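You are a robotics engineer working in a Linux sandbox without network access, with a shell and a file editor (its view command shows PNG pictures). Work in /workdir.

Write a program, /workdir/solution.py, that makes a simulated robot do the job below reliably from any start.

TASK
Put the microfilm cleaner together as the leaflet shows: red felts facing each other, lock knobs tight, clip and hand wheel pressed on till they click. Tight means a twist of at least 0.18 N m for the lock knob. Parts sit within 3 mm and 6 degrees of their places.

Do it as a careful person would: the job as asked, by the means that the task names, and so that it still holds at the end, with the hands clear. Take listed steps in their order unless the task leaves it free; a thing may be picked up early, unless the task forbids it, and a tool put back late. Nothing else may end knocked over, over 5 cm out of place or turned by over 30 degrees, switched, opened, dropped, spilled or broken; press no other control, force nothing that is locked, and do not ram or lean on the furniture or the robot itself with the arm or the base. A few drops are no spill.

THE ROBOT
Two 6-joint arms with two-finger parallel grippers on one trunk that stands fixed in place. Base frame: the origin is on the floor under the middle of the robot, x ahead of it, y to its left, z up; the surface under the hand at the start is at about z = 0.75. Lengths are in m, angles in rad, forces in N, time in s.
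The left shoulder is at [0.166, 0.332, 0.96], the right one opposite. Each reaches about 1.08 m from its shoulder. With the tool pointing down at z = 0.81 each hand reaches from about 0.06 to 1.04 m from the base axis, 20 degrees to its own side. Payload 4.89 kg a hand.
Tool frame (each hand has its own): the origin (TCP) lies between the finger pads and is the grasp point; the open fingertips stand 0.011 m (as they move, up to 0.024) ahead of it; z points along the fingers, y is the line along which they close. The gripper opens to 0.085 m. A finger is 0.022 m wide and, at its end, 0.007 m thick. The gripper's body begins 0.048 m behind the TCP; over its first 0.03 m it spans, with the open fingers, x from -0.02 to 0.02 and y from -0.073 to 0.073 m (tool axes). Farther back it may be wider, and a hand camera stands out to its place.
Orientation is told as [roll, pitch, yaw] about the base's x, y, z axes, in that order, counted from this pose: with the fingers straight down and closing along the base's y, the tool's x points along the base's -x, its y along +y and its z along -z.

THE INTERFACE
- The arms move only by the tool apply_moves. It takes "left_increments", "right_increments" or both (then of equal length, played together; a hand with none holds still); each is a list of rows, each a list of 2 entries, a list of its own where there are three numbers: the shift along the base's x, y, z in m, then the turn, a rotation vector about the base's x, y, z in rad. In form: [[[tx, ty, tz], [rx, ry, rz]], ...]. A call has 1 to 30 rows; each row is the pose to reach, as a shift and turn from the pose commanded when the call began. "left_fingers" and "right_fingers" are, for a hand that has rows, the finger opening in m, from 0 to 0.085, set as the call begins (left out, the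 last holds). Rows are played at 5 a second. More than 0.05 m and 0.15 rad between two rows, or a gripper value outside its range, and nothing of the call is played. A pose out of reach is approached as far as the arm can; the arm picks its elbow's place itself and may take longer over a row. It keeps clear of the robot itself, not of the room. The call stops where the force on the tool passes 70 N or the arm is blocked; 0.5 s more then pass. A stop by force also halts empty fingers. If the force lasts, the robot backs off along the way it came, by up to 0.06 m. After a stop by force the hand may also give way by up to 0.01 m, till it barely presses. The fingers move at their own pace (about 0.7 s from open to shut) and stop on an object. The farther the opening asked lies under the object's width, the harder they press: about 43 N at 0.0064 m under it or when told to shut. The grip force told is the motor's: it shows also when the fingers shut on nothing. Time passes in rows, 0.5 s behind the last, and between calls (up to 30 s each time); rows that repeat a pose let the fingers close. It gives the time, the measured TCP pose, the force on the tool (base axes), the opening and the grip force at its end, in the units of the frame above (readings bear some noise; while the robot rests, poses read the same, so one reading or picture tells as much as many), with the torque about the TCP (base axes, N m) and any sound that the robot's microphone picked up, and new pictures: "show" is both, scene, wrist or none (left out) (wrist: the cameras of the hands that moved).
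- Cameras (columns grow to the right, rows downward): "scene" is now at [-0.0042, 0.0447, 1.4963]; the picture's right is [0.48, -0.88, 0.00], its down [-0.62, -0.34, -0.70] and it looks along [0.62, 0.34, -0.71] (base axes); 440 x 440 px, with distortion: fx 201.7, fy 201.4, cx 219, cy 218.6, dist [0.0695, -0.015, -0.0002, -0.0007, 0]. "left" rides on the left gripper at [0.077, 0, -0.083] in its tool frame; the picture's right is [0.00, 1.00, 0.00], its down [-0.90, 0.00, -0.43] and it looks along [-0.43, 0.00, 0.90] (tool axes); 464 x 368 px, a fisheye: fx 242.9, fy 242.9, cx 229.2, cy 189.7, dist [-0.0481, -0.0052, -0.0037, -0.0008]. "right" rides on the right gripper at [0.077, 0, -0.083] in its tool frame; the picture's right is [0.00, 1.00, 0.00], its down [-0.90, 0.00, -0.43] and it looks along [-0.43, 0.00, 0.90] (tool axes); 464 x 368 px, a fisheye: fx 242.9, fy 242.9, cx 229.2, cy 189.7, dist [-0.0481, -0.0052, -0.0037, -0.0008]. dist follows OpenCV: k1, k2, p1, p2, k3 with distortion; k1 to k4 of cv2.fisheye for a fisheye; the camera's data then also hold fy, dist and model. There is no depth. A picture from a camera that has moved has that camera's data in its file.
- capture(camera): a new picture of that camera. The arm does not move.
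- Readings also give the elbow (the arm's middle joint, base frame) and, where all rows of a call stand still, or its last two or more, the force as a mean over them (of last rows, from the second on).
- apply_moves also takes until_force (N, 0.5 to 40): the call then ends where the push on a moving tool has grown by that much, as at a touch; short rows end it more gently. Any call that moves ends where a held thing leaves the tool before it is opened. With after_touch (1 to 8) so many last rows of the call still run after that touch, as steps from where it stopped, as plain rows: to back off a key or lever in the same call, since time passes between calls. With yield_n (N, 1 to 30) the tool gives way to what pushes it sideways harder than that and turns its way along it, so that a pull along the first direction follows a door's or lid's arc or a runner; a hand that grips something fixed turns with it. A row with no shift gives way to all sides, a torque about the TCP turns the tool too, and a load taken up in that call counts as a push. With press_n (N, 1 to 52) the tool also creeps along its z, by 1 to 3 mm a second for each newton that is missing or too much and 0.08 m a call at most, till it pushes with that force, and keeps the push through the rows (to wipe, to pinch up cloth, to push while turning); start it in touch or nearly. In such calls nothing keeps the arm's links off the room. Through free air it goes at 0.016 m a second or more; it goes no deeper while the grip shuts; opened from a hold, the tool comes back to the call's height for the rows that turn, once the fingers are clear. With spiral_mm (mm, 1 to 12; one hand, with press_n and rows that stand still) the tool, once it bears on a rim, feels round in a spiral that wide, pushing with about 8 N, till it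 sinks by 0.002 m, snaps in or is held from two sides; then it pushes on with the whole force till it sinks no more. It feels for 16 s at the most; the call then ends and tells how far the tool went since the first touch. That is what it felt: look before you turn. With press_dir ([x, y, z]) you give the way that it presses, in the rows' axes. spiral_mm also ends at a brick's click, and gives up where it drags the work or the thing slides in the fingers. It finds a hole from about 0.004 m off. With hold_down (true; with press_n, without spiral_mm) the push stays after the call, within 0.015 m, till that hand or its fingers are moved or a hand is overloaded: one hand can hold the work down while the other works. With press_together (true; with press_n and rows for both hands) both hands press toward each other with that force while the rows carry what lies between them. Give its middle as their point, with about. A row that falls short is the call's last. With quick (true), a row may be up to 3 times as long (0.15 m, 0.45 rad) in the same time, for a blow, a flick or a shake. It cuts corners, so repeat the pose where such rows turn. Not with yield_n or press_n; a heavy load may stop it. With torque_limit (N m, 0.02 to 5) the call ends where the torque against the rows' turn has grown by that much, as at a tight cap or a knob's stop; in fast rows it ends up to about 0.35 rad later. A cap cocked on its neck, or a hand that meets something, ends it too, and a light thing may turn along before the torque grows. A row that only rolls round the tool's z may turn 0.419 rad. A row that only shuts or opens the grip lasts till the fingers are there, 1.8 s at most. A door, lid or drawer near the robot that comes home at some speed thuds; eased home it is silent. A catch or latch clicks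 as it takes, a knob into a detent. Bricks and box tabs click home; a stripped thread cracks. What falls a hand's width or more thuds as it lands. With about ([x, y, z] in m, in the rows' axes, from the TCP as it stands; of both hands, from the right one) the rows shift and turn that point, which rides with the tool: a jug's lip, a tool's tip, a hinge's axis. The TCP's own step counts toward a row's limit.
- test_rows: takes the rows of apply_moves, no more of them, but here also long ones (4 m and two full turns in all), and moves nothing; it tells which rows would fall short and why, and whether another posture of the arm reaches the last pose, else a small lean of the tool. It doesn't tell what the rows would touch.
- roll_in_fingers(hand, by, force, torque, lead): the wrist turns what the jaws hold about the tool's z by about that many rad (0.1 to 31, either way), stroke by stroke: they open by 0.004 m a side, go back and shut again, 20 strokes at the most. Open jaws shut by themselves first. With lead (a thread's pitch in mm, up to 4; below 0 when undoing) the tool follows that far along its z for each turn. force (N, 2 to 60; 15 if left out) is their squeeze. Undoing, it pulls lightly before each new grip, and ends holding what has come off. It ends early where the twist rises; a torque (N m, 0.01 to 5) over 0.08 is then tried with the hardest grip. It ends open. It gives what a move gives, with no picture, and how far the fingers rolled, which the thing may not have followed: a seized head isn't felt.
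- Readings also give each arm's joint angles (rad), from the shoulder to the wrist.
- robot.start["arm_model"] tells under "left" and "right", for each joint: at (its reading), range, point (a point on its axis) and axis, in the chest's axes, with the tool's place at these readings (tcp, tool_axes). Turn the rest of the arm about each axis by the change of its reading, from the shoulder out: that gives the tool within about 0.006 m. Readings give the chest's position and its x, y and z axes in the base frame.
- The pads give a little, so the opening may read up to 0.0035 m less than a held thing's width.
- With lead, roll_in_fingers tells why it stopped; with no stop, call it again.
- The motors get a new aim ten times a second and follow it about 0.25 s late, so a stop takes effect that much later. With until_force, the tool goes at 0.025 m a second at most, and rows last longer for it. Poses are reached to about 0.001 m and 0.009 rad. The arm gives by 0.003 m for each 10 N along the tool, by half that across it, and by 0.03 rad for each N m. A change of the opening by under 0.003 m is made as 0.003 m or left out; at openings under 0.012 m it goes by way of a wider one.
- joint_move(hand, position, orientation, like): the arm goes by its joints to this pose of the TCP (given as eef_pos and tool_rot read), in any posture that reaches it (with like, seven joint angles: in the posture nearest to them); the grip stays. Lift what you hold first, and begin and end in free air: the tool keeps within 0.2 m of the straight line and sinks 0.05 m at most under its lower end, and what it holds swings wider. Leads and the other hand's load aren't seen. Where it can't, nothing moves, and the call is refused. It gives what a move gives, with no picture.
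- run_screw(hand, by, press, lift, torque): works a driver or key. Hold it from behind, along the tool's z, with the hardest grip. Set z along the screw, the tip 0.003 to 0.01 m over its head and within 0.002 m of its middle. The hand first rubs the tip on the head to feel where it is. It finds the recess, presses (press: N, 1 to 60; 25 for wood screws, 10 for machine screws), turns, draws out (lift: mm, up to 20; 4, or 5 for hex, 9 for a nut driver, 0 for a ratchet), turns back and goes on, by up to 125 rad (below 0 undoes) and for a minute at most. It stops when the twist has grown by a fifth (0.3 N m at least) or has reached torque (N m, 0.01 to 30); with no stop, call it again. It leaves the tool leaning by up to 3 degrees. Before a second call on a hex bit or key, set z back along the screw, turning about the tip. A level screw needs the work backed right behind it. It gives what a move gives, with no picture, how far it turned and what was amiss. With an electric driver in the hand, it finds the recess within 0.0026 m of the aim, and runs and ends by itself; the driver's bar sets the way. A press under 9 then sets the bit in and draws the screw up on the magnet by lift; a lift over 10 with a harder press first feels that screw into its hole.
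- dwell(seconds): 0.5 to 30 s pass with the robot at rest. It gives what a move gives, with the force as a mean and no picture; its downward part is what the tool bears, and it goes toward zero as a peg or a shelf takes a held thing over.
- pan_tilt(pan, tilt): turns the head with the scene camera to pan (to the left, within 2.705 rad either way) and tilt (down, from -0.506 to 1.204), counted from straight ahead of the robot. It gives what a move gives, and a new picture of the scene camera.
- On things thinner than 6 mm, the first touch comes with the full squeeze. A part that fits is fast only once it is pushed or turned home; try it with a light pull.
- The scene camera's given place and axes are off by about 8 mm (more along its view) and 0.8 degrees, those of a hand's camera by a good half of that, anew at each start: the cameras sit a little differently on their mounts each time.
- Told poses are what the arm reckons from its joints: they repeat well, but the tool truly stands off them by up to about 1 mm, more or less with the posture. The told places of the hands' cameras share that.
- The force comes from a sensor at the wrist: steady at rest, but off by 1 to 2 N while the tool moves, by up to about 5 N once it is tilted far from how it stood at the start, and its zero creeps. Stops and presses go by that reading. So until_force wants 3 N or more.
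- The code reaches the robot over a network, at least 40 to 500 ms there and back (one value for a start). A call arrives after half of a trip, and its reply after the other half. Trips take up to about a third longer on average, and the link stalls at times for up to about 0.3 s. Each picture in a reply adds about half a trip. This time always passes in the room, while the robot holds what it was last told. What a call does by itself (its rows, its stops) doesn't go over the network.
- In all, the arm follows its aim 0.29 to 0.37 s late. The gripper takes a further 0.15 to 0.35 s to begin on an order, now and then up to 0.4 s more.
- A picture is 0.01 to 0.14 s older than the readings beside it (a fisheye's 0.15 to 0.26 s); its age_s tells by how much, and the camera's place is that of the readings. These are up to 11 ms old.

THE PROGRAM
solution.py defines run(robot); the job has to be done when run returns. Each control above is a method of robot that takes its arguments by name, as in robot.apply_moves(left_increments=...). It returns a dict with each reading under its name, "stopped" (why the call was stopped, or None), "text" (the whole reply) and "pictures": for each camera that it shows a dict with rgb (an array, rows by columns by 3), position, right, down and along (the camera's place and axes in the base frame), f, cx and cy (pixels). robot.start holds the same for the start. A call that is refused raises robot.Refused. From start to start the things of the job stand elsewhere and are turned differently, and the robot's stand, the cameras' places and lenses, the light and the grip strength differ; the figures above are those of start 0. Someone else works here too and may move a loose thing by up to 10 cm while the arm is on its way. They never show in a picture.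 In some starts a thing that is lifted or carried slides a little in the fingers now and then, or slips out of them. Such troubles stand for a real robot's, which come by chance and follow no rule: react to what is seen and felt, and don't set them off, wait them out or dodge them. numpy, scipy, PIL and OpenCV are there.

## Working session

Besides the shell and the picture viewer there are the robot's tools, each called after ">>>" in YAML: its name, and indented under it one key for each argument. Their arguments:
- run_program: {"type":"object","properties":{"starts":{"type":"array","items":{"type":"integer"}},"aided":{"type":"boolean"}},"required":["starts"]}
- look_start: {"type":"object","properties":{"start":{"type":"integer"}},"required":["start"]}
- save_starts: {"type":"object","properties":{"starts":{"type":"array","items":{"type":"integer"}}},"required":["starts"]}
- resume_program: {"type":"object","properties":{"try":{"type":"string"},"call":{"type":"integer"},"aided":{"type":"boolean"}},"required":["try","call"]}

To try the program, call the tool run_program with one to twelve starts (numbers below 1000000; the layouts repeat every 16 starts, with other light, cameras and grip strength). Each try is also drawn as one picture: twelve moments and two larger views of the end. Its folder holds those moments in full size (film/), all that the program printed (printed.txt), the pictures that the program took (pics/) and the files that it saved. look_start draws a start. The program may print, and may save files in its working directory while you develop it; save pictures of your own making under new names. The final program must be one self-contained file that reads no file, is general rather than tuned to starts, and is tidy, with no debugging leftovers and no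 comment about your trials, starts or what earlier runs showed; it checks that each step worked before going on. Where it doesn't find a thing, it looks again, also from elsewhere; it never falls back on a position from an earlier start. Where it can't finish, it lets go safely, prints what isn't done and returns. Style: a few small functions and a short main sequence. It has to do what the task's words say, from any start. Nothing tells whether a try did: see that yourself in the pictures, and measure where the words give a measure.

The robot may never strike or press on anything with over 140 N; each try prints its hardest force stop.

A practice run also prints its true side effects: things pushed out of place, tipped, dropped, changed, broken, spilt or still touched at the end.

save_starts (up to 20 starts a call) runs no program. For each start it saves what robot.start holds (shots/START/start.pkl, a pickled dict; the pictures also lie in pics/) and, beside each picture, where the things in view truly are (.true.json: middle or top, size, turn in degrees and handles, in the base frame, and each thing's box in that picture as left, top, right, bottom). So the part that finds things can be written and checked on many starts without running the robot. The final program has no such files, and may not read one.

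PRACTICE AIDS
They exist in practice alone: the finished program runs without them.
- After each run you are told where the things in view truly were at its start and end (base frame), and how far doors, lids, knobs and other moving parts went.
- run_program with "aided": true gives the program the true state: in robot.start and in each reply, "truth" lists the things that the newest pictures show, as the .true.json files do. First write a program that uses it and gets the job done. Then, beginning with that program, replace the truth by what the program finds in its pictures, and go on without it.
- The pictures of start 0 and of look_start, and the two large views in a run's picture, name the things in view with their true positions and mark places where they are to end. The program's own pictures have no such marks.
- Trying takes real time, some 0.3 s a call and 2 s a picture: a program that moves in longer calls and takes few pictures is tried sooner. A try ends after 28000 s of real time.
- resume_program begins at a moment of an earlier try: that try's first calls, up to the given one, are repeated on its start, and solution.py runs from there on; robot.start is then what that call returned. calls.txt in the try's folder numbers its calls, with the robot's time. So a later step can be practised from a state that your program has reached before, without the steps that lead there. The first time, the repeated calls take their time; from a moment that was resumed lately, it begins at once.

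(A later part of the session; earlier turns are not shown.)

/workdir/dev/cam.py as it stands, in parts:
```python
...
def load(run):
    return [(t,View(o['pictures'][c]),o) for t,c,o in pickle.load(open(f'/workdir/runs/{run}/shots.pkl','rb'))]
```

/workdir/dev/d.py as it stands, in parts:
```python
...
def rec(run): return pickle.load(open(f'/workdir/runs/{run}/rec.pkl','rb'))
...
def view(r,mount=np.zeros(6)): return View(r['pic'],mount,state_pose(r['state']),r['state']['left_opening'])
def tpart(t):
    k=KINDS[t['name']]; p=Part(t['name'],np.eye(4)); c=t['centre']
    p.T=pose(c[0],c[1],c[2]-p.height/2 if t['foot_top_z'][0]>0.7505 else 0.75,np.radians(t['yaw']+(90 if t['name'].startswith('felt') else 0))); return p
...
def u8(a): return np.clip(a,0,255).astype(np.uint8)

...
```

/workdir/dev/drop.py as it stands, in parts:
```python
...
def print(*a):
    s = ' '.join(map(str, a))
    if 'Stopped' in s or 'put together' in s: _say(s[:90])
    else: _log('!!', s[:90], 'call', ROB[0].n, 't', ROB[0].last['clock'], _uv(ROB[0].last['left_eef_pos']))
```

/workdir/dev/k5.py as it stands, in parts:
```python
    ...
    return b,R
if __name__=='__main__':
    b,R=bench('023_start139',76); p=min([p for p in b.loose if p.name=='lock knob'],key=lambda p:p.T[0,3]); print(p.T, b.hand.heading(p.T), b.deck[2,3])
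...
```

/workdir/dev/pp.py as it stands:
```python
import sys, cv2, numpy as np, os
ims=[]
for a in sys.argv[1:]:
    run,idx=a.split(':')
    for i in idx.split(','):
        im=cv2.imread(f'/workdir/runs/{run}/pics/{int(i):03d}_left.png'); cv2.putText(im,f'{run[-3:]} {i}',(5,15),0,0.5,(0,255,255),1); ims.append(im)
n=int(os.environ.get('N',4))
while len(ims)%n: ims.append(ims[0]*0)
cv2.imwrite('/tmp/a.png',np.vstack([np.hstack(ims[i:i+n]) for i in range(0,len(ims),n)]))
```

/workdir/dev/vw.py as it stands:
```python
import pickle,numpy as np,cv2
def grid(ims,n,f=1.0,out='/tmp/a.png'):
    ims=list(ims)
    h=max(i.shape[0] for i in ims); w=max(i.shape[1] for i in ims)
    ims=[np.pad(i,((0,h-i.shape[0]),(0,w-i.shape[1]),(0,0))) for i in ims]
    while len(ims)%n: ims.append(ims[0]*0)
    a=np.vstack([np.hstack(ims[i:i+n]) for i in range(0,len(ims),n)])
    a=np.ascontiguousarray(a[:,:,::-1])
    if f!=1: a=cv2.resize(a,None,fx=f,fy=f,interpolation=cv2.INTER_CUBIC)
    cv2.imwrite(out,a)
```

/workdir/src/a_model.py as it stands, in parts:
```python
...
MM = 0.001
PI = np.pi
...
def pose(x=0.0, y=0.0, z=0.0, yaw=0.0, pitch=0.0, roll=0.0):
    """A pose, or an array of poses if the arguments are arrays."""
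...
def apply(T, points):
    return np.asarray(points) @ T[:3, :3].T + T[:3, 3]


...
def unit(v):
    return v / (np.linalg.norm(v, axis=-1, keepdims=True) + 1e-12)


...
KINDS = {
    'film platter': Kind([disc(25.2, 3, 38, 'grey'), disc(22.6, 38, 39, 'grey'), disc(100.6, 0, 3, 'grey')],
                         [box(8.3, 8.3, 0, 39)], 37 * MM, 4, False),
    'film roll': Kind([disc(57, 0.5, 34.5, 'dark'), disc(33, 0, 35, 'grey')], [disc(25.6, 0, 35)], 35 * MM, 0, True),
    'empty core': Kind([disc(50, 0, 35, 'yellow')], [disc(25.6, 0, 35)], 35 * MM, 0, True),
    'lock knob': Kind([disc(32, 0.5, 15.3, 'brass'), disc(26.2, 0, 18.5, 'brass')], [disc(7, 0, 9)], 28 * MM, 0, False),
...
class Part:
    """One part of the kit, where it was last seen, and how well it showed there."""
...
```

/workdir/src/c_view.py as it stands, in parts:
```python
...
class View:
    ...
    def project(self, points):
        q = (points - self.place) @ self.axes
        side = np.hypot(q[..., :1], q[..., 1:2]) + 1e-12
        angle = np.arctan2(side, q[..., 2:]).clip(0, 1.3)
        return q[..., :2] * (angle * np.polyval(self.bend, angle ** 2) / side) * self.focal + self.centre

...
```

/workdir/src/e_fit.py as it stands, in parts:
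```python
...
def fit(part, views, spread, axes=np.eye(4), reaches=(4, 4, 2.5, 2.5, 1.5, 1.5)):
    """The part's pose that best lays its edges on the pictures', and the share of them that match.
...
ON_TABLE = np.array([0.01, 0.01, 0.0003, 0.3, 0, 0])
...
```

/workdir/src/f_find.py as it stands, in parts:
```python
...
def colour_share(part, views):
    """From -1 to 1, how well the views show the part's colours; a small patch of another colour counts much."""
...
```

```bash
cd /workdir; sed -n 322,392p runs/037_start3022/calls.txt | cut -c1-170; python3 dev/pp.py 037_start3022:331,340,342,344,346,349,358,360,362,364,368,376,378,380,383,387
```

```text
322 770.4 s apply_moves
323 774.4 s apply_moves
324 778.6 s apply_moves
325 780.3 s apply_moves
326 782.0 s apply_moves
327 785.3 s apply_moves
328 785.7 s capture
329 790.7 s apply_moves
330 791.2 s capture
331 798.3 s apply_moves
332 798.8 s capture
333 806.8 s apply_moves
334 807.3 s capture
335 811.2 s apply_moves
336 814.7 s apply_moves
337 816.2 s apply_moves
338 816.7 s capture
339 819.0 s apply_moves
340 819.5 s capture
341 823.8 s apply_moves
342 824.2 s capture
343 826.7 s apply_moves
344 827.1 s capture
345 831.5 s apply_moves
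346 831.9 s capture
347 834.3 s apply_moves
348 834.7 s capture
349 839.0 s apply_moves
350 839.5 s capture
351 841.7 s apply_moves
352 842.2 s capture
353 845.9 s apply_moves
354 849.7 s apply_moves
355 850.1 s capture
356 855.2 s apply_moves
357 855.6 s capture
358 862.8 s apply_moves
359 863.3 s capture
360 871.6 s apply_moves
361 872.0 s capture
362 873.8 s apply_moves
363 876.6 s apply_moves
364 877.1 s capture
365 882.6 s apply_moves
366 884.9 s apply_moves
367 885.3 s capture
368 890.3 s apply_moves
369 890.8 s capture
370 898.3 s apply_moves
371 898.7 s capture
372 908.2 s apply_moves
373 908.7 s capture
374 910.5 s apply_moves
375 913.2 s apply_moves
376 915.6 s apply_moves
377 916.1 s capture
378 918.2 s apply_moves
379 921.9 s apply_moves
380 928.4 s apply_moves
381 932.4 s apply_moves
382 934.1 s apply_moves
383 935.8 s apply_moves
384 938.7 s apply_moves
385 939.2 s capture
386 944.3 s apply_moves
387 944.8 s capture
388 952.1 s apply_moves
389 952.6 s capture
390 956.4 s apply_moves
391 956.8 s capture
392 958.6 s apply_moves
```

View /tmp/a.png

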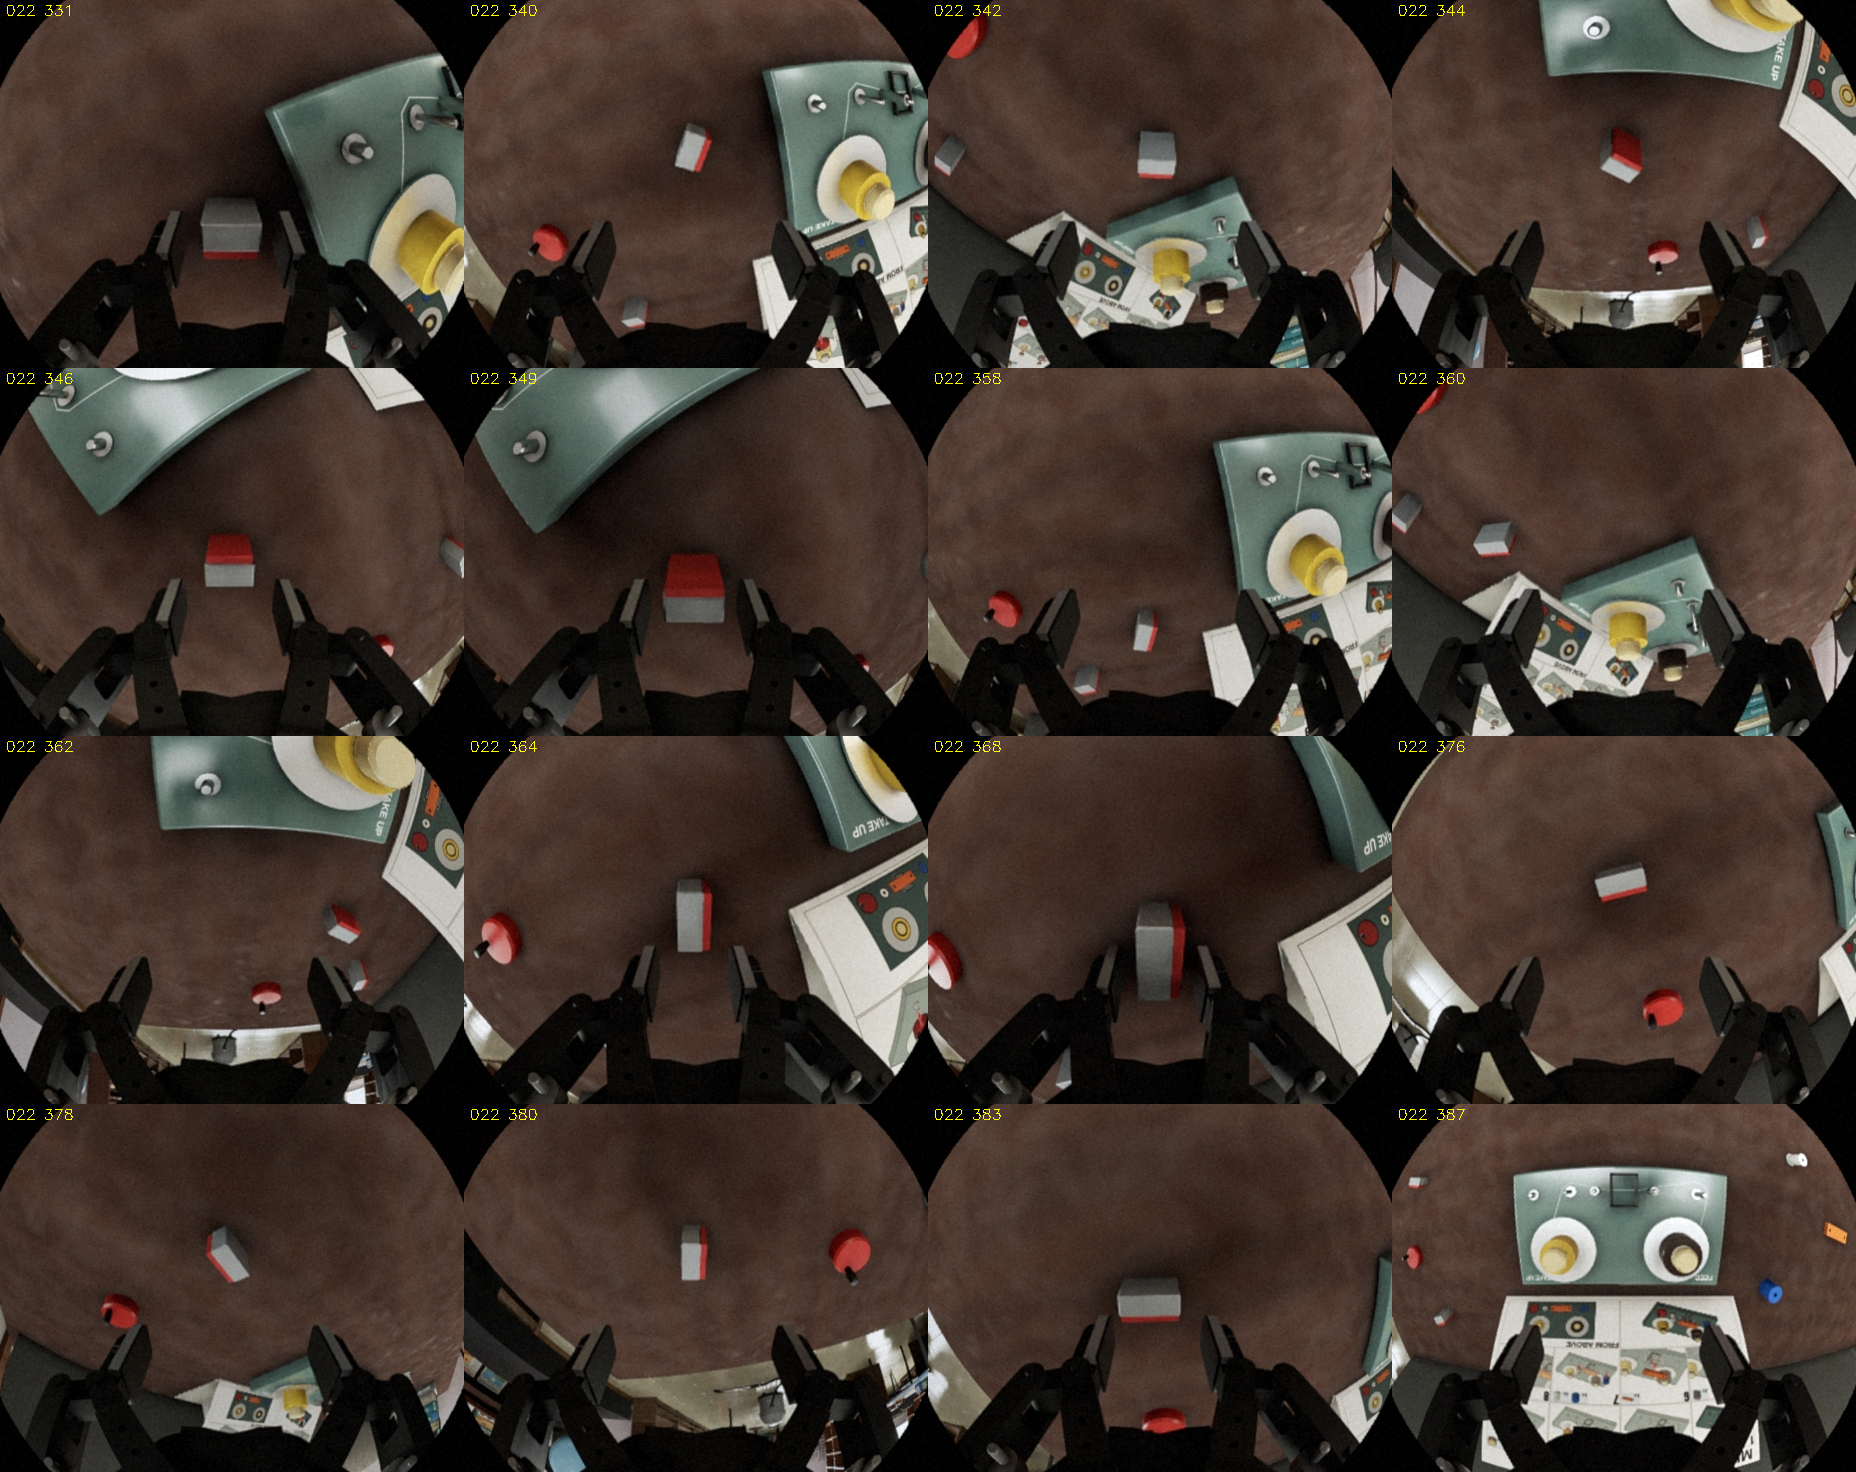

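```bash
cd /workdir; ls runs/037_start3027/pics | grep png | tr '\n' ' ' | sed 's/_left.png//g'; cat dev/u8.py; cat dev/d.py; python3 - <<'E'
import json
for t in json.load(open('shots/0/pics/000_scene.true.json')) if False else []: pass
import glob
f=glob.glob('shots/0/**/*scene*.true.json',recursive=True)[0]
d=json.load(open(f))
for t in (d if isinstance(d,list) else d.get('things',d)): print(t)
E
```

```text
000 000_right.png 000_scene.png 003 006 008 011 013 016 018 021 023 026 030 032 034 037 039 041 044 047 049 053 058 065 068 070 074 079 086 089 091 094 100 107 109 111 115 120 127 129 131 136 145 148 150 153 156 161 268 270 272 274 278 282 363 365 367 370 372 374 378 387 389 391 398 400 402 404 409 417 419 422 424 427 431 440 442 444 447 451 459 462 464 467 471 484 487 489 492 496 502 504 506 509 515 521 523 525 528 530 532 534 537 542 556 from d import *
import re
for run in sum((runs(p) for p in sys.argv[1:]),[]):
    R=rec(run); rs=R['rec']; D=R['extra']['deck']
    for l in open(f'runs/{run}/log.txt'):
        if not(l.startswith('!!') and ('drop' in l or 'left the tool' in l or 'slipped' in l)): continue
        w=l[3:].split(':')[0]; step=[s for s in STEPS if s.words==w]
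        if not step or not KINDS[step[0].name].reversible: continue
        name=step[0].name; call=int(re.search(r'call (\d+)',l)[1]); stop=np.array([float(x) for x in l[l.rindex('[')+1:l.rindex(']')].split()])
        def tr(r):
            if not r.get('trail',{}).get(w): return
            T=r['trail'][w][1]; ts=[t for t in r['truth'] if t['name']==name and np.linalg.norm(t['centre']-T[:3,3])<0.035]
            if not ts or np.linalg.norm((state_pose(r['state'])-T)[:2,3])>0.08: return
            t=min(ts,key=lambda t:np.linalg.norm(t['centre']-T[:3,3])); return inverse(D)@T,t['tilt'],apply(inverse(D),t['centre'])*1e3
        b=[x for x in (tr(r) for r in rs if r['tag']=='grip' and r['call']<call) if x]; a=[x for x in (tr(r) for r in rs if r['tag']=='grip' and r['call']>call) if x]
        if not a or not b: continue
        T0,t0,c0=b[-1]; T1,t1,c1=a[0]
        L=inverse(D)@[r for r in rs if r['call']>call][0]['trail'][w][1]
        if t0<10 or t0>170:
            res='lying' if 30<t1<150 else 'same' if abs(t1-t0)<40 else 'FLIP'
            print(f"{'H' if 'drop' in l else 'R'} {name[:10]:10} {res:5} {run[-3:]} h {stop[2]+30-KINDS[name].grip_z*1e3:3.0f} disp {np.linalg.norm(c1[:2]-L[:2,3]*1e3):3.0f} at {np.round(L[:2,3]*1e3)}")
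import sys,pickle,glob,time,os
sys.path.insert(0,'/workdir/dev')
import numpy as np, cv2
from vw import grid as sheet
np.set_printoptions(precision=2,suppress=True,linewidth=170)
def src(*names):
    g={}
    fs=sorted(glob.glob('/workdir/src/*.py'))
    exec(compile(''.join(open(f).read() for f in fs),'sol','exec'),g); return g
globals().update({k:v for k,v in src().items() if not k.startswith('__')})
def rec(run): return pickle.load(open(f'/workdir/runs/{run}/rec.pkl','rb'))
def runs(prefix): return sorted([os.path.basename(os.path.dirname(f)) for f in glob.glob(f'/workdir/runs/{prefix}*/rec.pkl')],key=lambda s:(s[:3],int(s.split('start')[1].split('_')[0])))
def hand_of(pic):
    A=np.array([pic['right'],pic['down'],pic['along']]).T; u,_,v=np.linalg.svd(A); A=u@v
    a=np.radians(25.3); L=np.array([[0,1,0],[np.cos(a),0,np.sin(a)],[np.sin(a),0,-np.cos(a)]]).T
    T=np.eye(4); T[:3,:3]=A@L.T; T[:3,3]=pic['position']-T[:3,:3]@CAMERA; return T
def state_pose(st):
    r,p,y=st['left_tool_rot']; return pose(*st['left_eef_pos'],y,p,r)
def view(r,mount=np.zeros(6)): return View(r['pic'],mount,state_pose(r['state']),r['state']['left_opening'])
def tpart(t):
    k=KINDS[t['name']]; p=Part(t['name'],np.eye(4)); c=t['centre']
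    p.T=pose(c[0],c[1],c[2]-p.height/2 if t['foot_top_z'][0]>0.7505 else 0.75,np.radians(t['yaw']+(90 if t['name'].startswith('felt') else 0))); return p
def overlay(v,part,f=3,half=60,marks=None):
    c=v.project(part.middle()); M=np.array([[f,0,f*(half-c[0])],[0,f,f*(half-c[1])]])
    im=cv2.warpAffine(u8(v.rgb),M,(2*half*f,2*half*f),flags=cv2.INTER_CUBIC)
    P,_=edge_points(v,part.kind,part.T)
    for q in v.project(apply(part.T,P)): cv2.circle(im,tuple(np.round((M@[*q,1])*16).astype(int)),14,(0,255,0),-1,cv2.LINE_AA,4)
    return im
def u8(a): return np.clip(a,0,255).astype(np.uint8)

class B: pass
CAL=pickle.load(open('/workdir/dev/cal010.pkl','rb'))
def scene(run):
    R=rec(run); m,D=CAL[run] if run in CAL else (R['extra']['mount'],R['extra']['deck'])
    b=B(); b.deck=D; b.fitted=[]; b.loose=[]; b.mount=m
    v0=view([r for r in R['rec'] if r['tag'] in('over','cal')][0],m); b.leaflet=find_leaflet(v0,D); b.divider=D@pose(0.334)
    return R,b

def bench_at(R,i):
    e=R['extra']; b=B(); b.deck,b.leaflet,b.divider,b.mount=e["deck"],e["leaflet"],e["divider"],e['mount']
    b.hand=B(); b.hand.fast=False; b.trail={}
    r=R["rec"][i]; b.loose=[Part(n,T,s) for n,T,s in r['loose']]; b.fitted=[Part(n,T) for n,T in r['fitted']]
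    v=view(r,b.mount); v.table=v.clear*table_top(b,v); return b,v,r
{'name': 'film platter', 'centre': [0.908, 0.858, 0.769], 'size': [0.1, 0.1, 0.039], 'yaw': 105.0, 'tilt': 0, 'foot_top_z': [0.75, 0.789], 'box': [173, 168, 187, 177]}
{'name': 'film platter', 'centre': [0.75, 0.143, 0.769], 'size': [0.1, 0.1, 0.039], 'yaw': -54.0, 'tilt': 0, 'foot_top_z': [0.75, 0.789], 'box': [264, 216, 284, 230]}
{'name': 'film roll', 'centre': [0.491, 0.044, 0.767], 'size': [0.057, 0.057, 0.035], 'yaw': 169.0, 'tilt': 0, 'foot_top_z': [0.75, 0.785], 'box': [270, 259, 287, 276]}
{'name': 'empty core', 'centre': [0.66, 0.8, 0.767], 'size': [0.05, 0.05, 0.035], 'yaw': -84.0, 'tilt': 0, 'foot_top_z': [0.75, 0.785]}
{'name': 'guide roller', 'centre': [0.633, 0.858, 0.77], 'size': [0.024, 0.024, 0.041], 'yaw': -70.0, 'tilt': 0, 'foot_top_z': [0.75, 0.791]}
{'name': 'dust roller', 'centre': [0.574, 0.742, 0.769], 'size': [0.034, 0.034, 0.039], 'yaw': -138.0, 'tilt': 0, 'foot_top_z': [0.75, 0.789]}
{'name': 'felt pad block', 'centre': [0.661, 0.041, 0.77], 'size': [0.03, 0.02, 0.041], 'yaw': 31.0, 'tilt': 0, 'foot_top_z': [0.75, 0.791], 'box': [286, 234, 294, 245]}
{'name': 'felt pad block', 'centre': [0.573, 0.226, 0.77], 'size': [0.03, 0.02, 0.041], 'yaw': 165.0, 'tilt': 0, 'foot_top_z': [0.75, 0.791], 'box': [241, 232, 249, 243]}
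{'name': 'lock knob', 'centre': [0.919, 0.723, 0.759], 'size': [0.032, 0.032, 0.018], 'yaw': -88.0, 'tilt': 0, 'foot_top_z': [0.75, 0.768]}
{'name': 'lock knob', 'centre': [0.432, 0.191, 0.759], 'size': [0.032, 0.032, 0.018], 'yaw': -23.0, 'tilt': 0, 'foot_top_z': [0.75, 0.768], 'box': [236, 261, 244, 269]}
{'name': 'pad clip', 'centre': [0.749, 0.745, 0.756], 'size': [0.096, 0.028, 0.012], 'yaw': -78.0, 'tilt': 0, 'foot_top_z': [0.75, 0.762], 'box': [173, 186, 187, 192]}
{'name': 'hand wheel', 'centre': [0.926, 0.13, 0.77], 'size': [0.05, 0.05, 0.04], 'yaw': -60.0, 'tilt': 0, 'foot_top_z': [0.75, 0.79], 'box': [281, 199, 291, 207]}
{'name': 'cleaner deck', 'centre': [0.66, 0.45, 0.79], 'size': [0.32, 0.18, 0.08], 'yaw': -90.0, 'tilt': 0, 'foot_top_z': [0.75, 0.83], 'box': [180, 193, 247, 236]}
```

```bash
cd /workdir; python3 dev/pp.py 037_start3027:370,372,374,378,387,389,391,398,400,402,404,409,417,419,422,424
```

```text
(no output)
```

View /tmp/a.png

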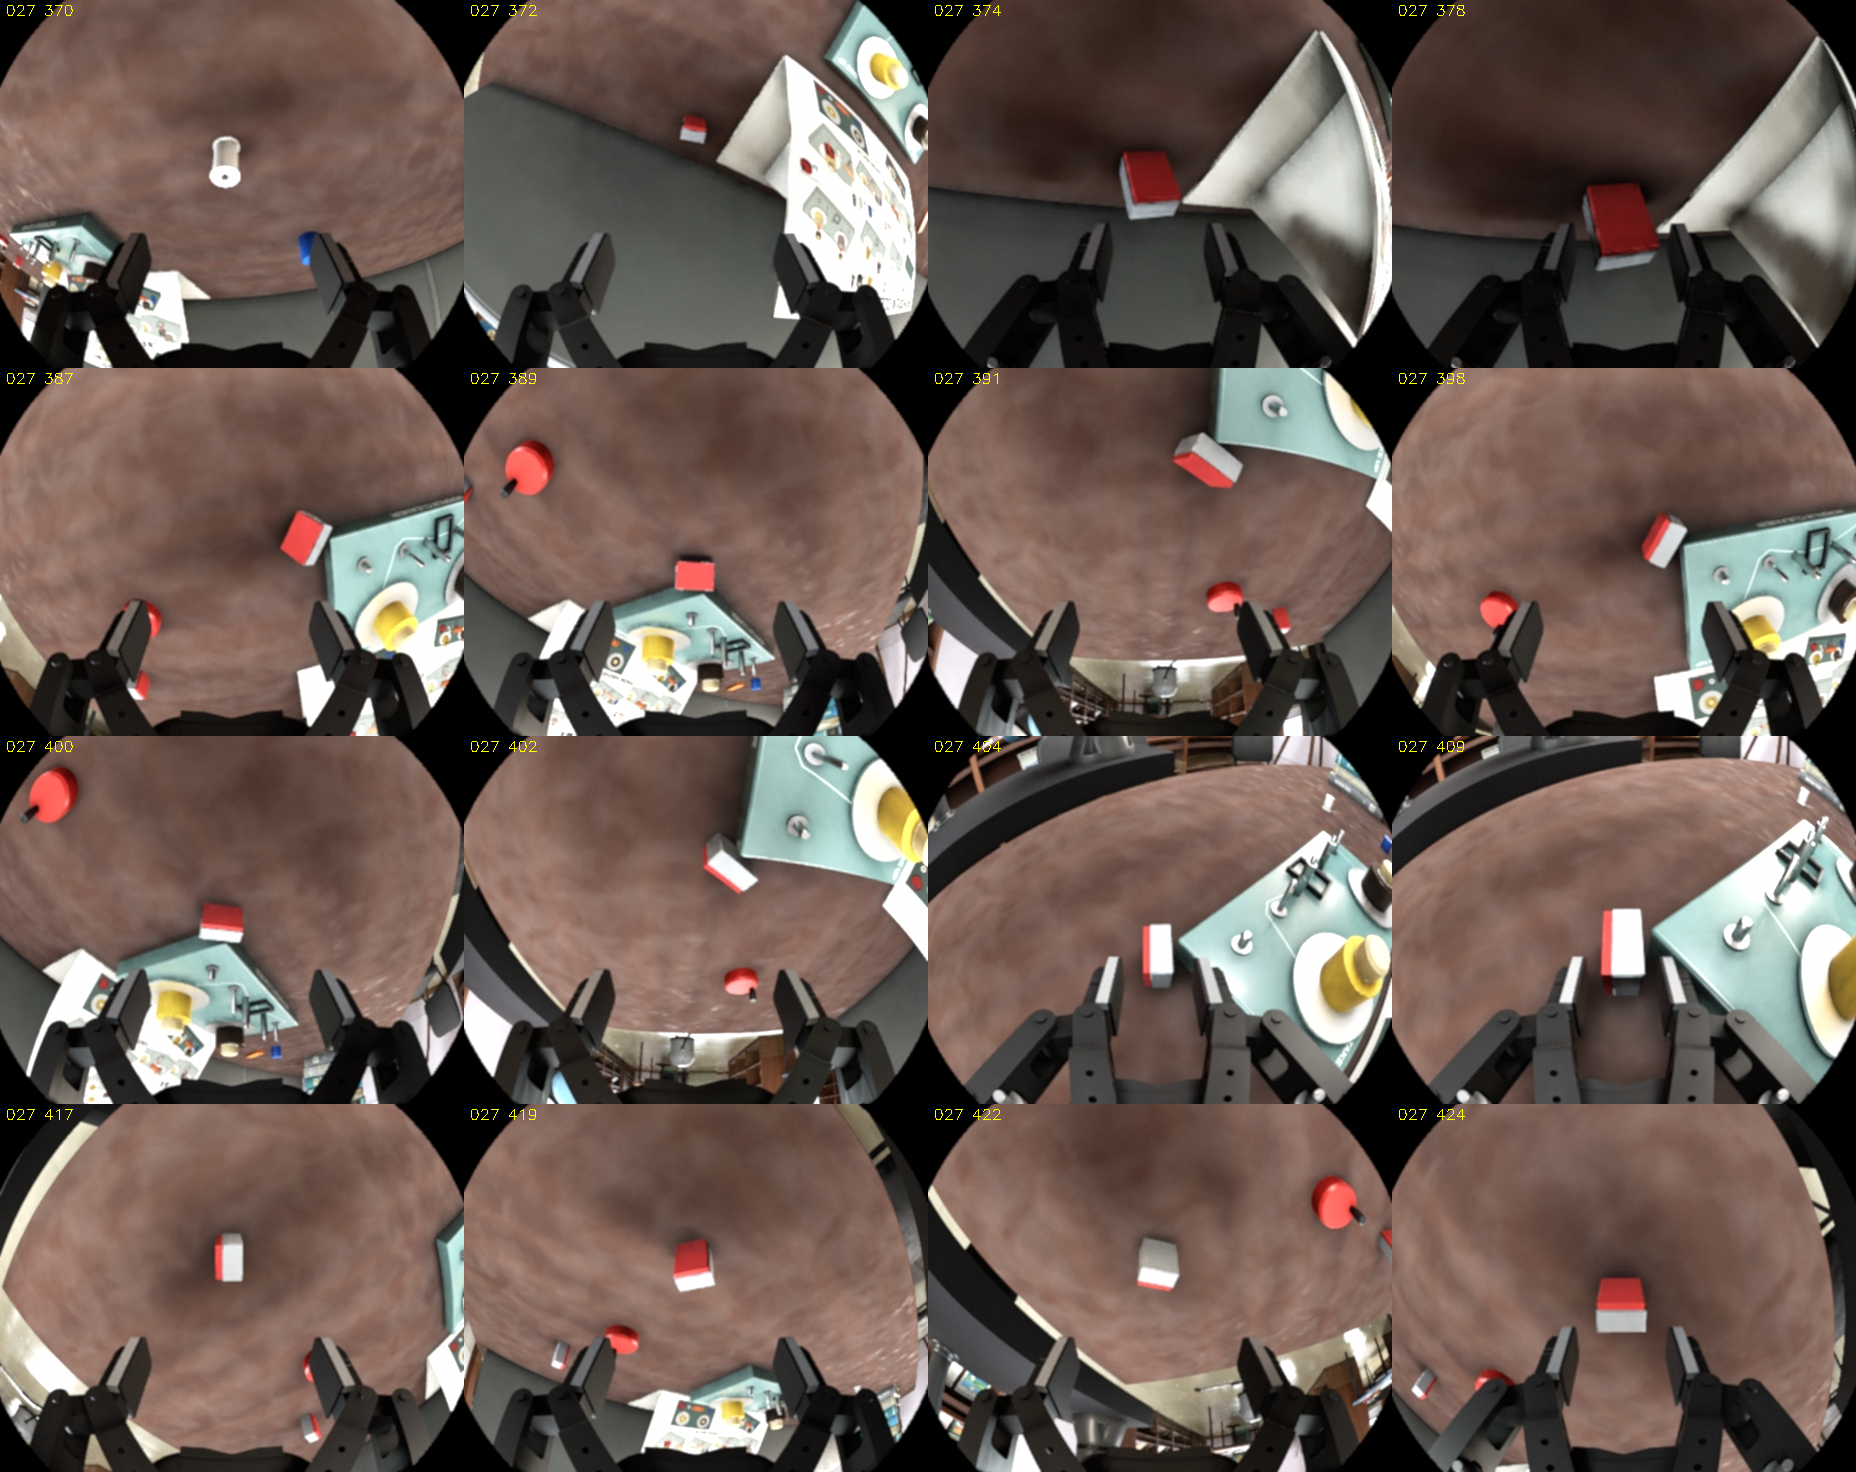

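```bash
cd /workdir; python3 dev/u8.py 022 023 027 028 036 | sort | cut -c1-70 | grep -v clip | awk '{print $1,$2,$3,$4}' | sed 's/ [0-9]*$//' | uniq -c; python3 dev/u3.py 022 023 027 028 036 | grep felt
```

```text
      8 H dust rolle lying
      7 H dust rolle same
      2 H empty core FLIP
      7 H empty core lying
     12 H empty core same
     43 H felt pad b
      4 H film roll FLIP
      5 H film roll lying
     12 H film roll same
      8 H guide roll lying
     10 H guide roll same
      1 R dust rolle same
      1 R empty core same
      2 R felt pad b
      4 R film roll same
      3 R guide roll lying
128 H far felt   h  66 ok  along  0.69 disp   93 of  94 red z -0.0 turn cue  0.00 n.n  0.77
129 H near felt  h  83 ok  along -0.43 disp   80 of 207 red z  1.0 turn cue  0.53 n.n  0.01
130 H near felt  h  50 ok  along  0.00 disp   20 of  28 red z -1.0 turn cue  0.75 n.n  0.13
132 H far felt   h  50 BAD along  0.72 disp   17 of  18 red z  0.0 turn cue -0.00 n.n  0.83
132 H near felt  h  83 BAD along  0.33 disp -147 of 150 red z  1.0 turn cue -0.93 n.n  0.02
136 H far felt   h  49 ok  along  0.92 disp   96 of 115 red z  1.0 turn cue  0.83 n.n -0.04
138 H near felt  h  54 ok  along -0.91 disp   65 of  67 red z -1.0 turn cue  0.53 n.n  0.01
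140 R far felt   h  50 ok  along -0.22 disp   17 of  23 red z -0.0 turn cue  0.00 n.n  1.00
140 H near felt  h  50 ok  along -0.98 disp   46 of  46 red z -0.0 turn cue  0.00 n.n  0.98
142 H far felt   h  50 ok  along  0.73 disp   56 of  62 red z  0.0 turn cue  0.00 n.n  1.00
146 H near felt  h  58 ok  along -0.90 disp   85 of  86 red z  1.0 turn cue  0.00 n.n -0.01
164 H far felt   h  90 ok  along  0.98 disp    5 of   6 red z  0.0 turn cue -0.00 n.n  0.98
165 H far felt   h  55 ok  along -0.77 disp   68 of  74 red z -1.0 turn cue -0.02 n.n -0.03
167 H far felt   h  87 ok  along -0.78 disp   28 of  33 red z  1.0 turn cue  0.97 n.n -0.01
171 H far felt   h  50 ok  along -0.37 disp   24 of  53 red z -1.0 turn cue -0.22 n.n  0.01
173 H far felt   h  50 ok  along -0.99 disp   50 of  51 red z -1.0 turn cue  0.91 n.n -0.00
176 H near felt  h  83 BAD along -0.87 disp -239 of 278 red z -1.0 turn cue  0.53 n.n  0.17
179 H far felt   h  49 BAD along -0.55 disp   18 of  44 red z -1.0 turn cue -0.78 n.n -0.05
181 H far felt   h  50 ok  along -0.43 disp   34 of  34 red z  1.0 turn cue  1.00 n.n -0.01
182 H far felt   h  55 ok  along  0.31 disp   40 of  57 red z  1.0 turn cue  0.93 n.n  0.01
183 H far felt   h  95 BAD along  0.31 disp -106 of 109 red z  1.0 turn cue  0.68 n.n -0.08
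184 H near felt  h  50 ok  along -0.72 disp   36 of  36 red z  0.0 turn cue  0.00 n.n  1.00
```

```bash
cd /workdir; cat src/c_view.py src/e_fit.py; ls runs | cut -c1-3 | uniq -c | tr '\n' ' '; for p in 02 03; do ls runs/$p*/rec.pkl | cut -c6-8 | uniq -c | tr '\n' ' '; done
```

```text
# ---------------------------------------------------------------- pictures

class View:
    """A picture of the hand's fisheye camera; mount corrects the camera's told place and axes."""

    def __init__(self, picture, mount, hand, opening):
        self.rgb = picture['rgb'].astype(np.float32)
        self.focal = np.array([picture['f'], picture['fy']])
        self.centre = np.array([picture['cx'], picture['cy']])
        self.bend = np.r_[np.asarray(picture['dist'])[::-1], 1]
        u, _, v = np.linalg.svd(np.array([picture['right'], picture['down'], picture['along']]).T)
        self.told = np.array(picture['position']), u @ v
        self.hand = hand
        self.clear = self.table = self.remount(mount).open_view(opening)

    def remount(self, mount):
        place, axes = self.told
        self.place, self.axes = place + axes @ mount[:3], axes @ Rotation.from_rotvec(mount[3:]).as_matrix()
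        return self

    def project(self, points):
        q = (points - self.place) @ self.axes
        side = np.hypot(q[..., :1], q[..., 1:2]) + 1e-12
        angle = np.arctan2(side, q[..., 2:]).clip(0, 1.3)
        return q[..., :2] * (angle * np.polyval(self.bend, angle ** 2) / side) * self.focal + self.centre

    def paint(self, mask, T, solids, value=0):
        """Fills the mask where the solids show."""
        for s in solids:
            low, high = (self.project(apply(T, outline(s, end, 48))).round().astype(np.int32) for end in (-1, 1))
            for polygon in (low, high, *np.stack([low, high, np.roll(high, 1, 0), np.roll(low, 1, 0)], 1)):
                cv2.fillPoly(mask, [polygon], value)

    def open_view(self, opening):
        """One at the pixels that show the room, zero at the rim and where the hand itself shows."""
        w, tip = opening / 2 / MM, -tip_depth(opening) / MM
        hand = [box(56, 50, 60, 80)]
        for side in (-1, 1):
            hand += [box(23, 9, tip - 1, tip + 38, y=side * (w + 3.7)),
                     box(24, 14, tip + 20, tip + 40, y=side * (w + 12)),
                     box(40, 34, tip + 44, 80, y=side * (w + 10)),
                     box(26, 50 - w / 2, tip + 55, 85, y=side * (w / 4 + 50))]
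        mask = np.zeros(self.rgb.shape[:2], np.float32)
        cv2.circle(mask, self.centre.astype(int).tolist(), int(0.92 * self.focal[0]), 1, -1)
        self.paint(mask, self.hand, hand)
        return np.pad(mask[3:-3, 3:-3], 3)

    def blocked(self, points):
        return sample(self.clear, self.project(points)) < 0.99

    @cached_property
    def balanced(self):
        """The picture with the table in its usual brown; a colour cast is weaker in the highlights."""
        r, g, _ = self.rgb.transpose(2, 0, 1)
        brown = (r > 1.05 * g) & (r < 1.9 * g) & (g > 15) & (g < 130)
        pixels = self.rgb[brown & ((self.table if self.table[brown].sum() > 2000 else self.clear) > 0)]
        gains = np.float32([85, 64, 55]) / np.median(pixels, 0) if len(pixels) else np.ones(3, np.float32)
        return self.rgb * (gains / np.sqrt(gains[1])) ** (1 - 0.65 * (self.rgb / 255) ** 2)


def sample(image, pixels):
    """The image's values at these pixels; zero outside it."""
    flat = pixels.reshape(-1, 2).astype(np.float32)
    rows = np.resize(flat, (len(flat) // 1024 + 1, 1024, 2))
    values = cv2.remap(image, rows, None, cv2.INTER_LINEAR)
    return values.reshape(-1, *image.shape[2:])[:len(flat)].reshape(pixels.shape[:-1] + image.shape[2:])


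def blur(image, width):
    return cv2.GaussianBlur(image, (0, 0), width)


# ---------------------------------------------------------------- measuring a part

def edge_points(view, kind, T):
    """Points on the edges that a part at T shows the camera, and their directions, in its own frame."""
    eye, up = apply(inverse(T), view.place), np.array([0, 0, 1.0])
    points, along = [], []
    for s, end in product(kind.solids + kind.holes, (-1, 1)):
        p, normal = rim(s, s.centre[2] + end * s.half[2], 48 if s.half[0] > 0.01 else 20)
        side, cap = ((eye - p) * normal).sum(1) > 0, end * (eye[2] - p[:, 2]) > 0
        shown = cap if s.colour is None or s.half[2] < 0.6 * MM else (side != cap) | (cap & (s.half[2] > 4 * MM))
        points.append(p[shown])
        along.append(np.cross(up, normal[shown]))
    for s in kind.solids:
        x, y = (eye - s.centre)[:2]
        if s.round:
            a = np.arctan2(y, x) + np.array([-1, 1]) * np.arccos(min(1, s.half[0] / np.hypot(x, y)))
            corners = np.c_[np.cos(a), np.sin(a)][:2 * (np.hypot(x, y) > 2 * s.half[0])]
        else:
            corners = [c for c in product((-1, 1), repeat=2) if np.any(np.multiply(c, (x, y)) > s.half[:2])]
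        for corner, z in product(corners, np.linspace(-0.7, 0.7, int(s.half[2] / (3 * MM)))):
            points.append([s.centre + s.half * [*corner, z]])
            along.append([up])
    points, along = np.vstack(points), np.vstack(along)
    sight = points + np.arange(1, 60, 2)[:, None, None] * MM * unit(eye - points)
    seen = (distance(kind.solids, sight).min(0) > -0.3 * MM) & ~view.blocked(apply(T, points))
    return points[seen], along[seen]


def edge_marks(view, kind, T, reach):
    """The picture's edges next to the part's: points of the part, their pixels, normals and weights."""
    points, along = edge_points(view, kind, T)
    pixels, normal, offsets, values = profiles(view, view.rgb, apply(T, points), along @ T[:3, :3].T, reach + 2)
    slope = np.linalg.norm(gaussian_filter1d(values, 2.5, axis=1, order=1), axis=2)[:, 4:-4]
    slope *= 2 / np.sqrt(values.mean((1, 2)) + 10)[:, None]
    shift, height = peaks(slope / (1 + (offsets[4:-4] / (2 * reach + 2)) ** 2), offsets[4:-4])
    return points, pixels + normal * shift[:, None], normal, np.clip(height / 0.6 - 0.4, 0, 1)


def fit(part, views, spread, axes=np.eye(4), reaches=(4, 4, 2.5, 2.5, 1.5, 1.5)):
    """The part's pose that best lays its edges on the pictures', and the share of them that match.

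    spread says how far it may be off in x, y, z, yaw, pitch and roll, counted in the given axes.
    """
    pivot = axes.copy()
    pivot[:3, 3] = part.middle()
    local, x = inverse(pivot) @ part.T, np.zeros(6)

    def placed(x):
        return pivot @ pose(*x * spread) @ local

    def misses(x):
        T = placed(x)
        return np.concatenate([((view.project(apply(T, points)) - pixels) * normal).sum(1)
                               for view, (points, pixels, normal, _) in zip(views, marks)])

    for reach in reaches:
        marks = [edge_marks(view, part.kind, placed(x), reach) for view in views]
        weight = np.concatenate([m[3] for m in marks])
        if len(weight) < 10:
            return part.T, 0.0
        miss, change = misses(x), np.zeros(6)
        slopes = np.stack([misses(x + d) - miss for d in np.eye(6) * 0.01], 1) / 0.01
        for _ in range(4):
            w = weight / (1 + ((miss + slopes @ change) / (0.35 * reach)) ** 2)
            change = -np.linalg.solve(slopes.T * w @ slopes + np.eye(6), slopes.T @ (w * miss) + x)
        x = x + change
    return placed(x), float(np.mean((np.abs(misses(x)) < 1) & (weight > 0.2)))


ON_TABLE = np.array([0.01, 0.01, 0.0003, 0.3, 0, 0])
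FREE = np.array([0.01, 0.01, 0.01, 0.3, 0.3, 0.3])
ON_PIN = np.array([0.01, 0.01, 0.003, 0.3, 0, 0])
IN_HAND = np.array([0.0007, 0.0005, 0.001, 0.005, 0.015, 0.005])
      1 002       1 003       1 004       1 005       1 006       1 007       1 008       1 009      12 010       3 011      12 012       4 013       1 014      12 015       1 016       4 020      12 021      10 022      12 023       1 024       1 025      12 026       4 027      12 028       1 029       1 030       1 031      12 032       1 033       1 034       1 035      12 036      12 037       4 020      11 021      10 022      12 023       1 024       1 025       4 027      12 028       1 029       1 030       1 031       1 033       1 034       1 035      12 036 
```

```bash
cd /workdir; cat > dev/t1.py <<'E'
from d import *
# rectified faces of the felt in close views
def faces():
    g=KINDS['felt pad block'].solids
    u=np.linspace(-1,1,60); out={}
    def F(o,a,b,n,na,nb):
        A,Bb=np.meshgrid(np.linspace(-1,1,na),np.linspace(1,-1,nb))
        return (np.array(o)+A[...,None]*a+Bb[...,None]*b)*MM,np.array(n,float)
    A=np.array
    out['red']=F([10,0,20.3],A([0,14,0]),A([0,0,19.5]),[1,0,0],56,78)
    out['back']=F([-10,0,20.3],A([0,-14,0]),A([0,0,19.5]),[-1,0,0],56,78)
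    out['top']=F([0,0,40.3],A([0,14,0]),A([-10,0,0]),[0,0,1],56,40)
    out['s+']=F([0,15.1,20.3],A([-10,0,0]),A([0,0,19.5]),[0,1,0],40,78)
    out['s-']=F([0,-15.1,20.3],A([10,0,0]),A([0,0,19.5]),[0,-1,0],40,78)
    return out
FA=faces()
if __name__=='__main__':
  rows=[]
  for run in sum((runs(p) for p in sys.argv[1:]),[])[:8]:
    R=rec(run); row=[]
    for w in ['far felt']:
      for i,r in enumerate(R['rec']):
        if r['tag'] in('grip','inspect') and len(r['done'])==6:
            v=view(r,R['extra']['mount'])
            ts=[t for t in r['truth'] if 'felt' in t['name'] and t['tilt']<2]
            if not ts: continue
            t=min(ts,key=lambda t:np.linalg.norm(t['centre']-v.hand[:3,3]))
            if np.linalg.norm(t['centre']-v.hand[:3,3])>0.15: continue
            p=tpart(t); T,m=max((fit(Part(p.name,p.T@pose(yaw=y)),[v],ON_TABLE) for y in (0,PI)),key=lambda f:f[1]+colour_share(Part(p.name,f[0]),[v]))
            for k,(P,n) in FA.items():
                W=apply(T,P.reshape(-1,3)); c=(T[:3,:3]@n)@unit(v.place-W.mean(0))
                if c>0.35:
                    px=v.project(W).astype(np.float32).reshape(P.shape[:2]+(2,))
                    im=cv2.remap(np.float32(v.rgb),px[...,0],px[...,1],cv2.INTER_CUBIC)
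                    g=im[...,0] if k=='red' else im.mean(2); g=g/np.median(g); g=u8(128+(g-1)*900)
                    g=cv2.resize(g,None,fx=2.5,fy=2.5); cell=np.zeros((215,150),np.uint8); cell[18:18+g.shape[0],:g.shape[1]]=g
                    cv2.putText(cell,f'{run[-3:]} {i} {k}',(2,12),0,0.4,255,1); row.append(cell)
    row=(row+[np.zeros((215,150),np.uint8)]*12)[:12]; rows.append(np.hstack(row))
  cv2.imwrite('/tmp/a.png',np.vstack(rows))
E
python3 dev/t1.py 036
```

```text
/workdir/dev/t1.py:35: RuntimeWarning: divide by zero encountered in divide
  g=im[...,0] if k=='red' else im.mean(2); g=g/np.median(g); g=u8(128+(g-1)*900)
/workdir/dev/t1.py:35: RuntimeWarning: invalid value encountered in divide
  g=im[...,0] if k=='red' else im.mean(2); g=g/np.median(g); g=u8(128+(g-1)*900)
/workdir/dev/d.py:29: RuntimeWarning: invalid value encountered in cast
  def u8(a): return np.clip(a,0,255).astype(np.uint8)
```

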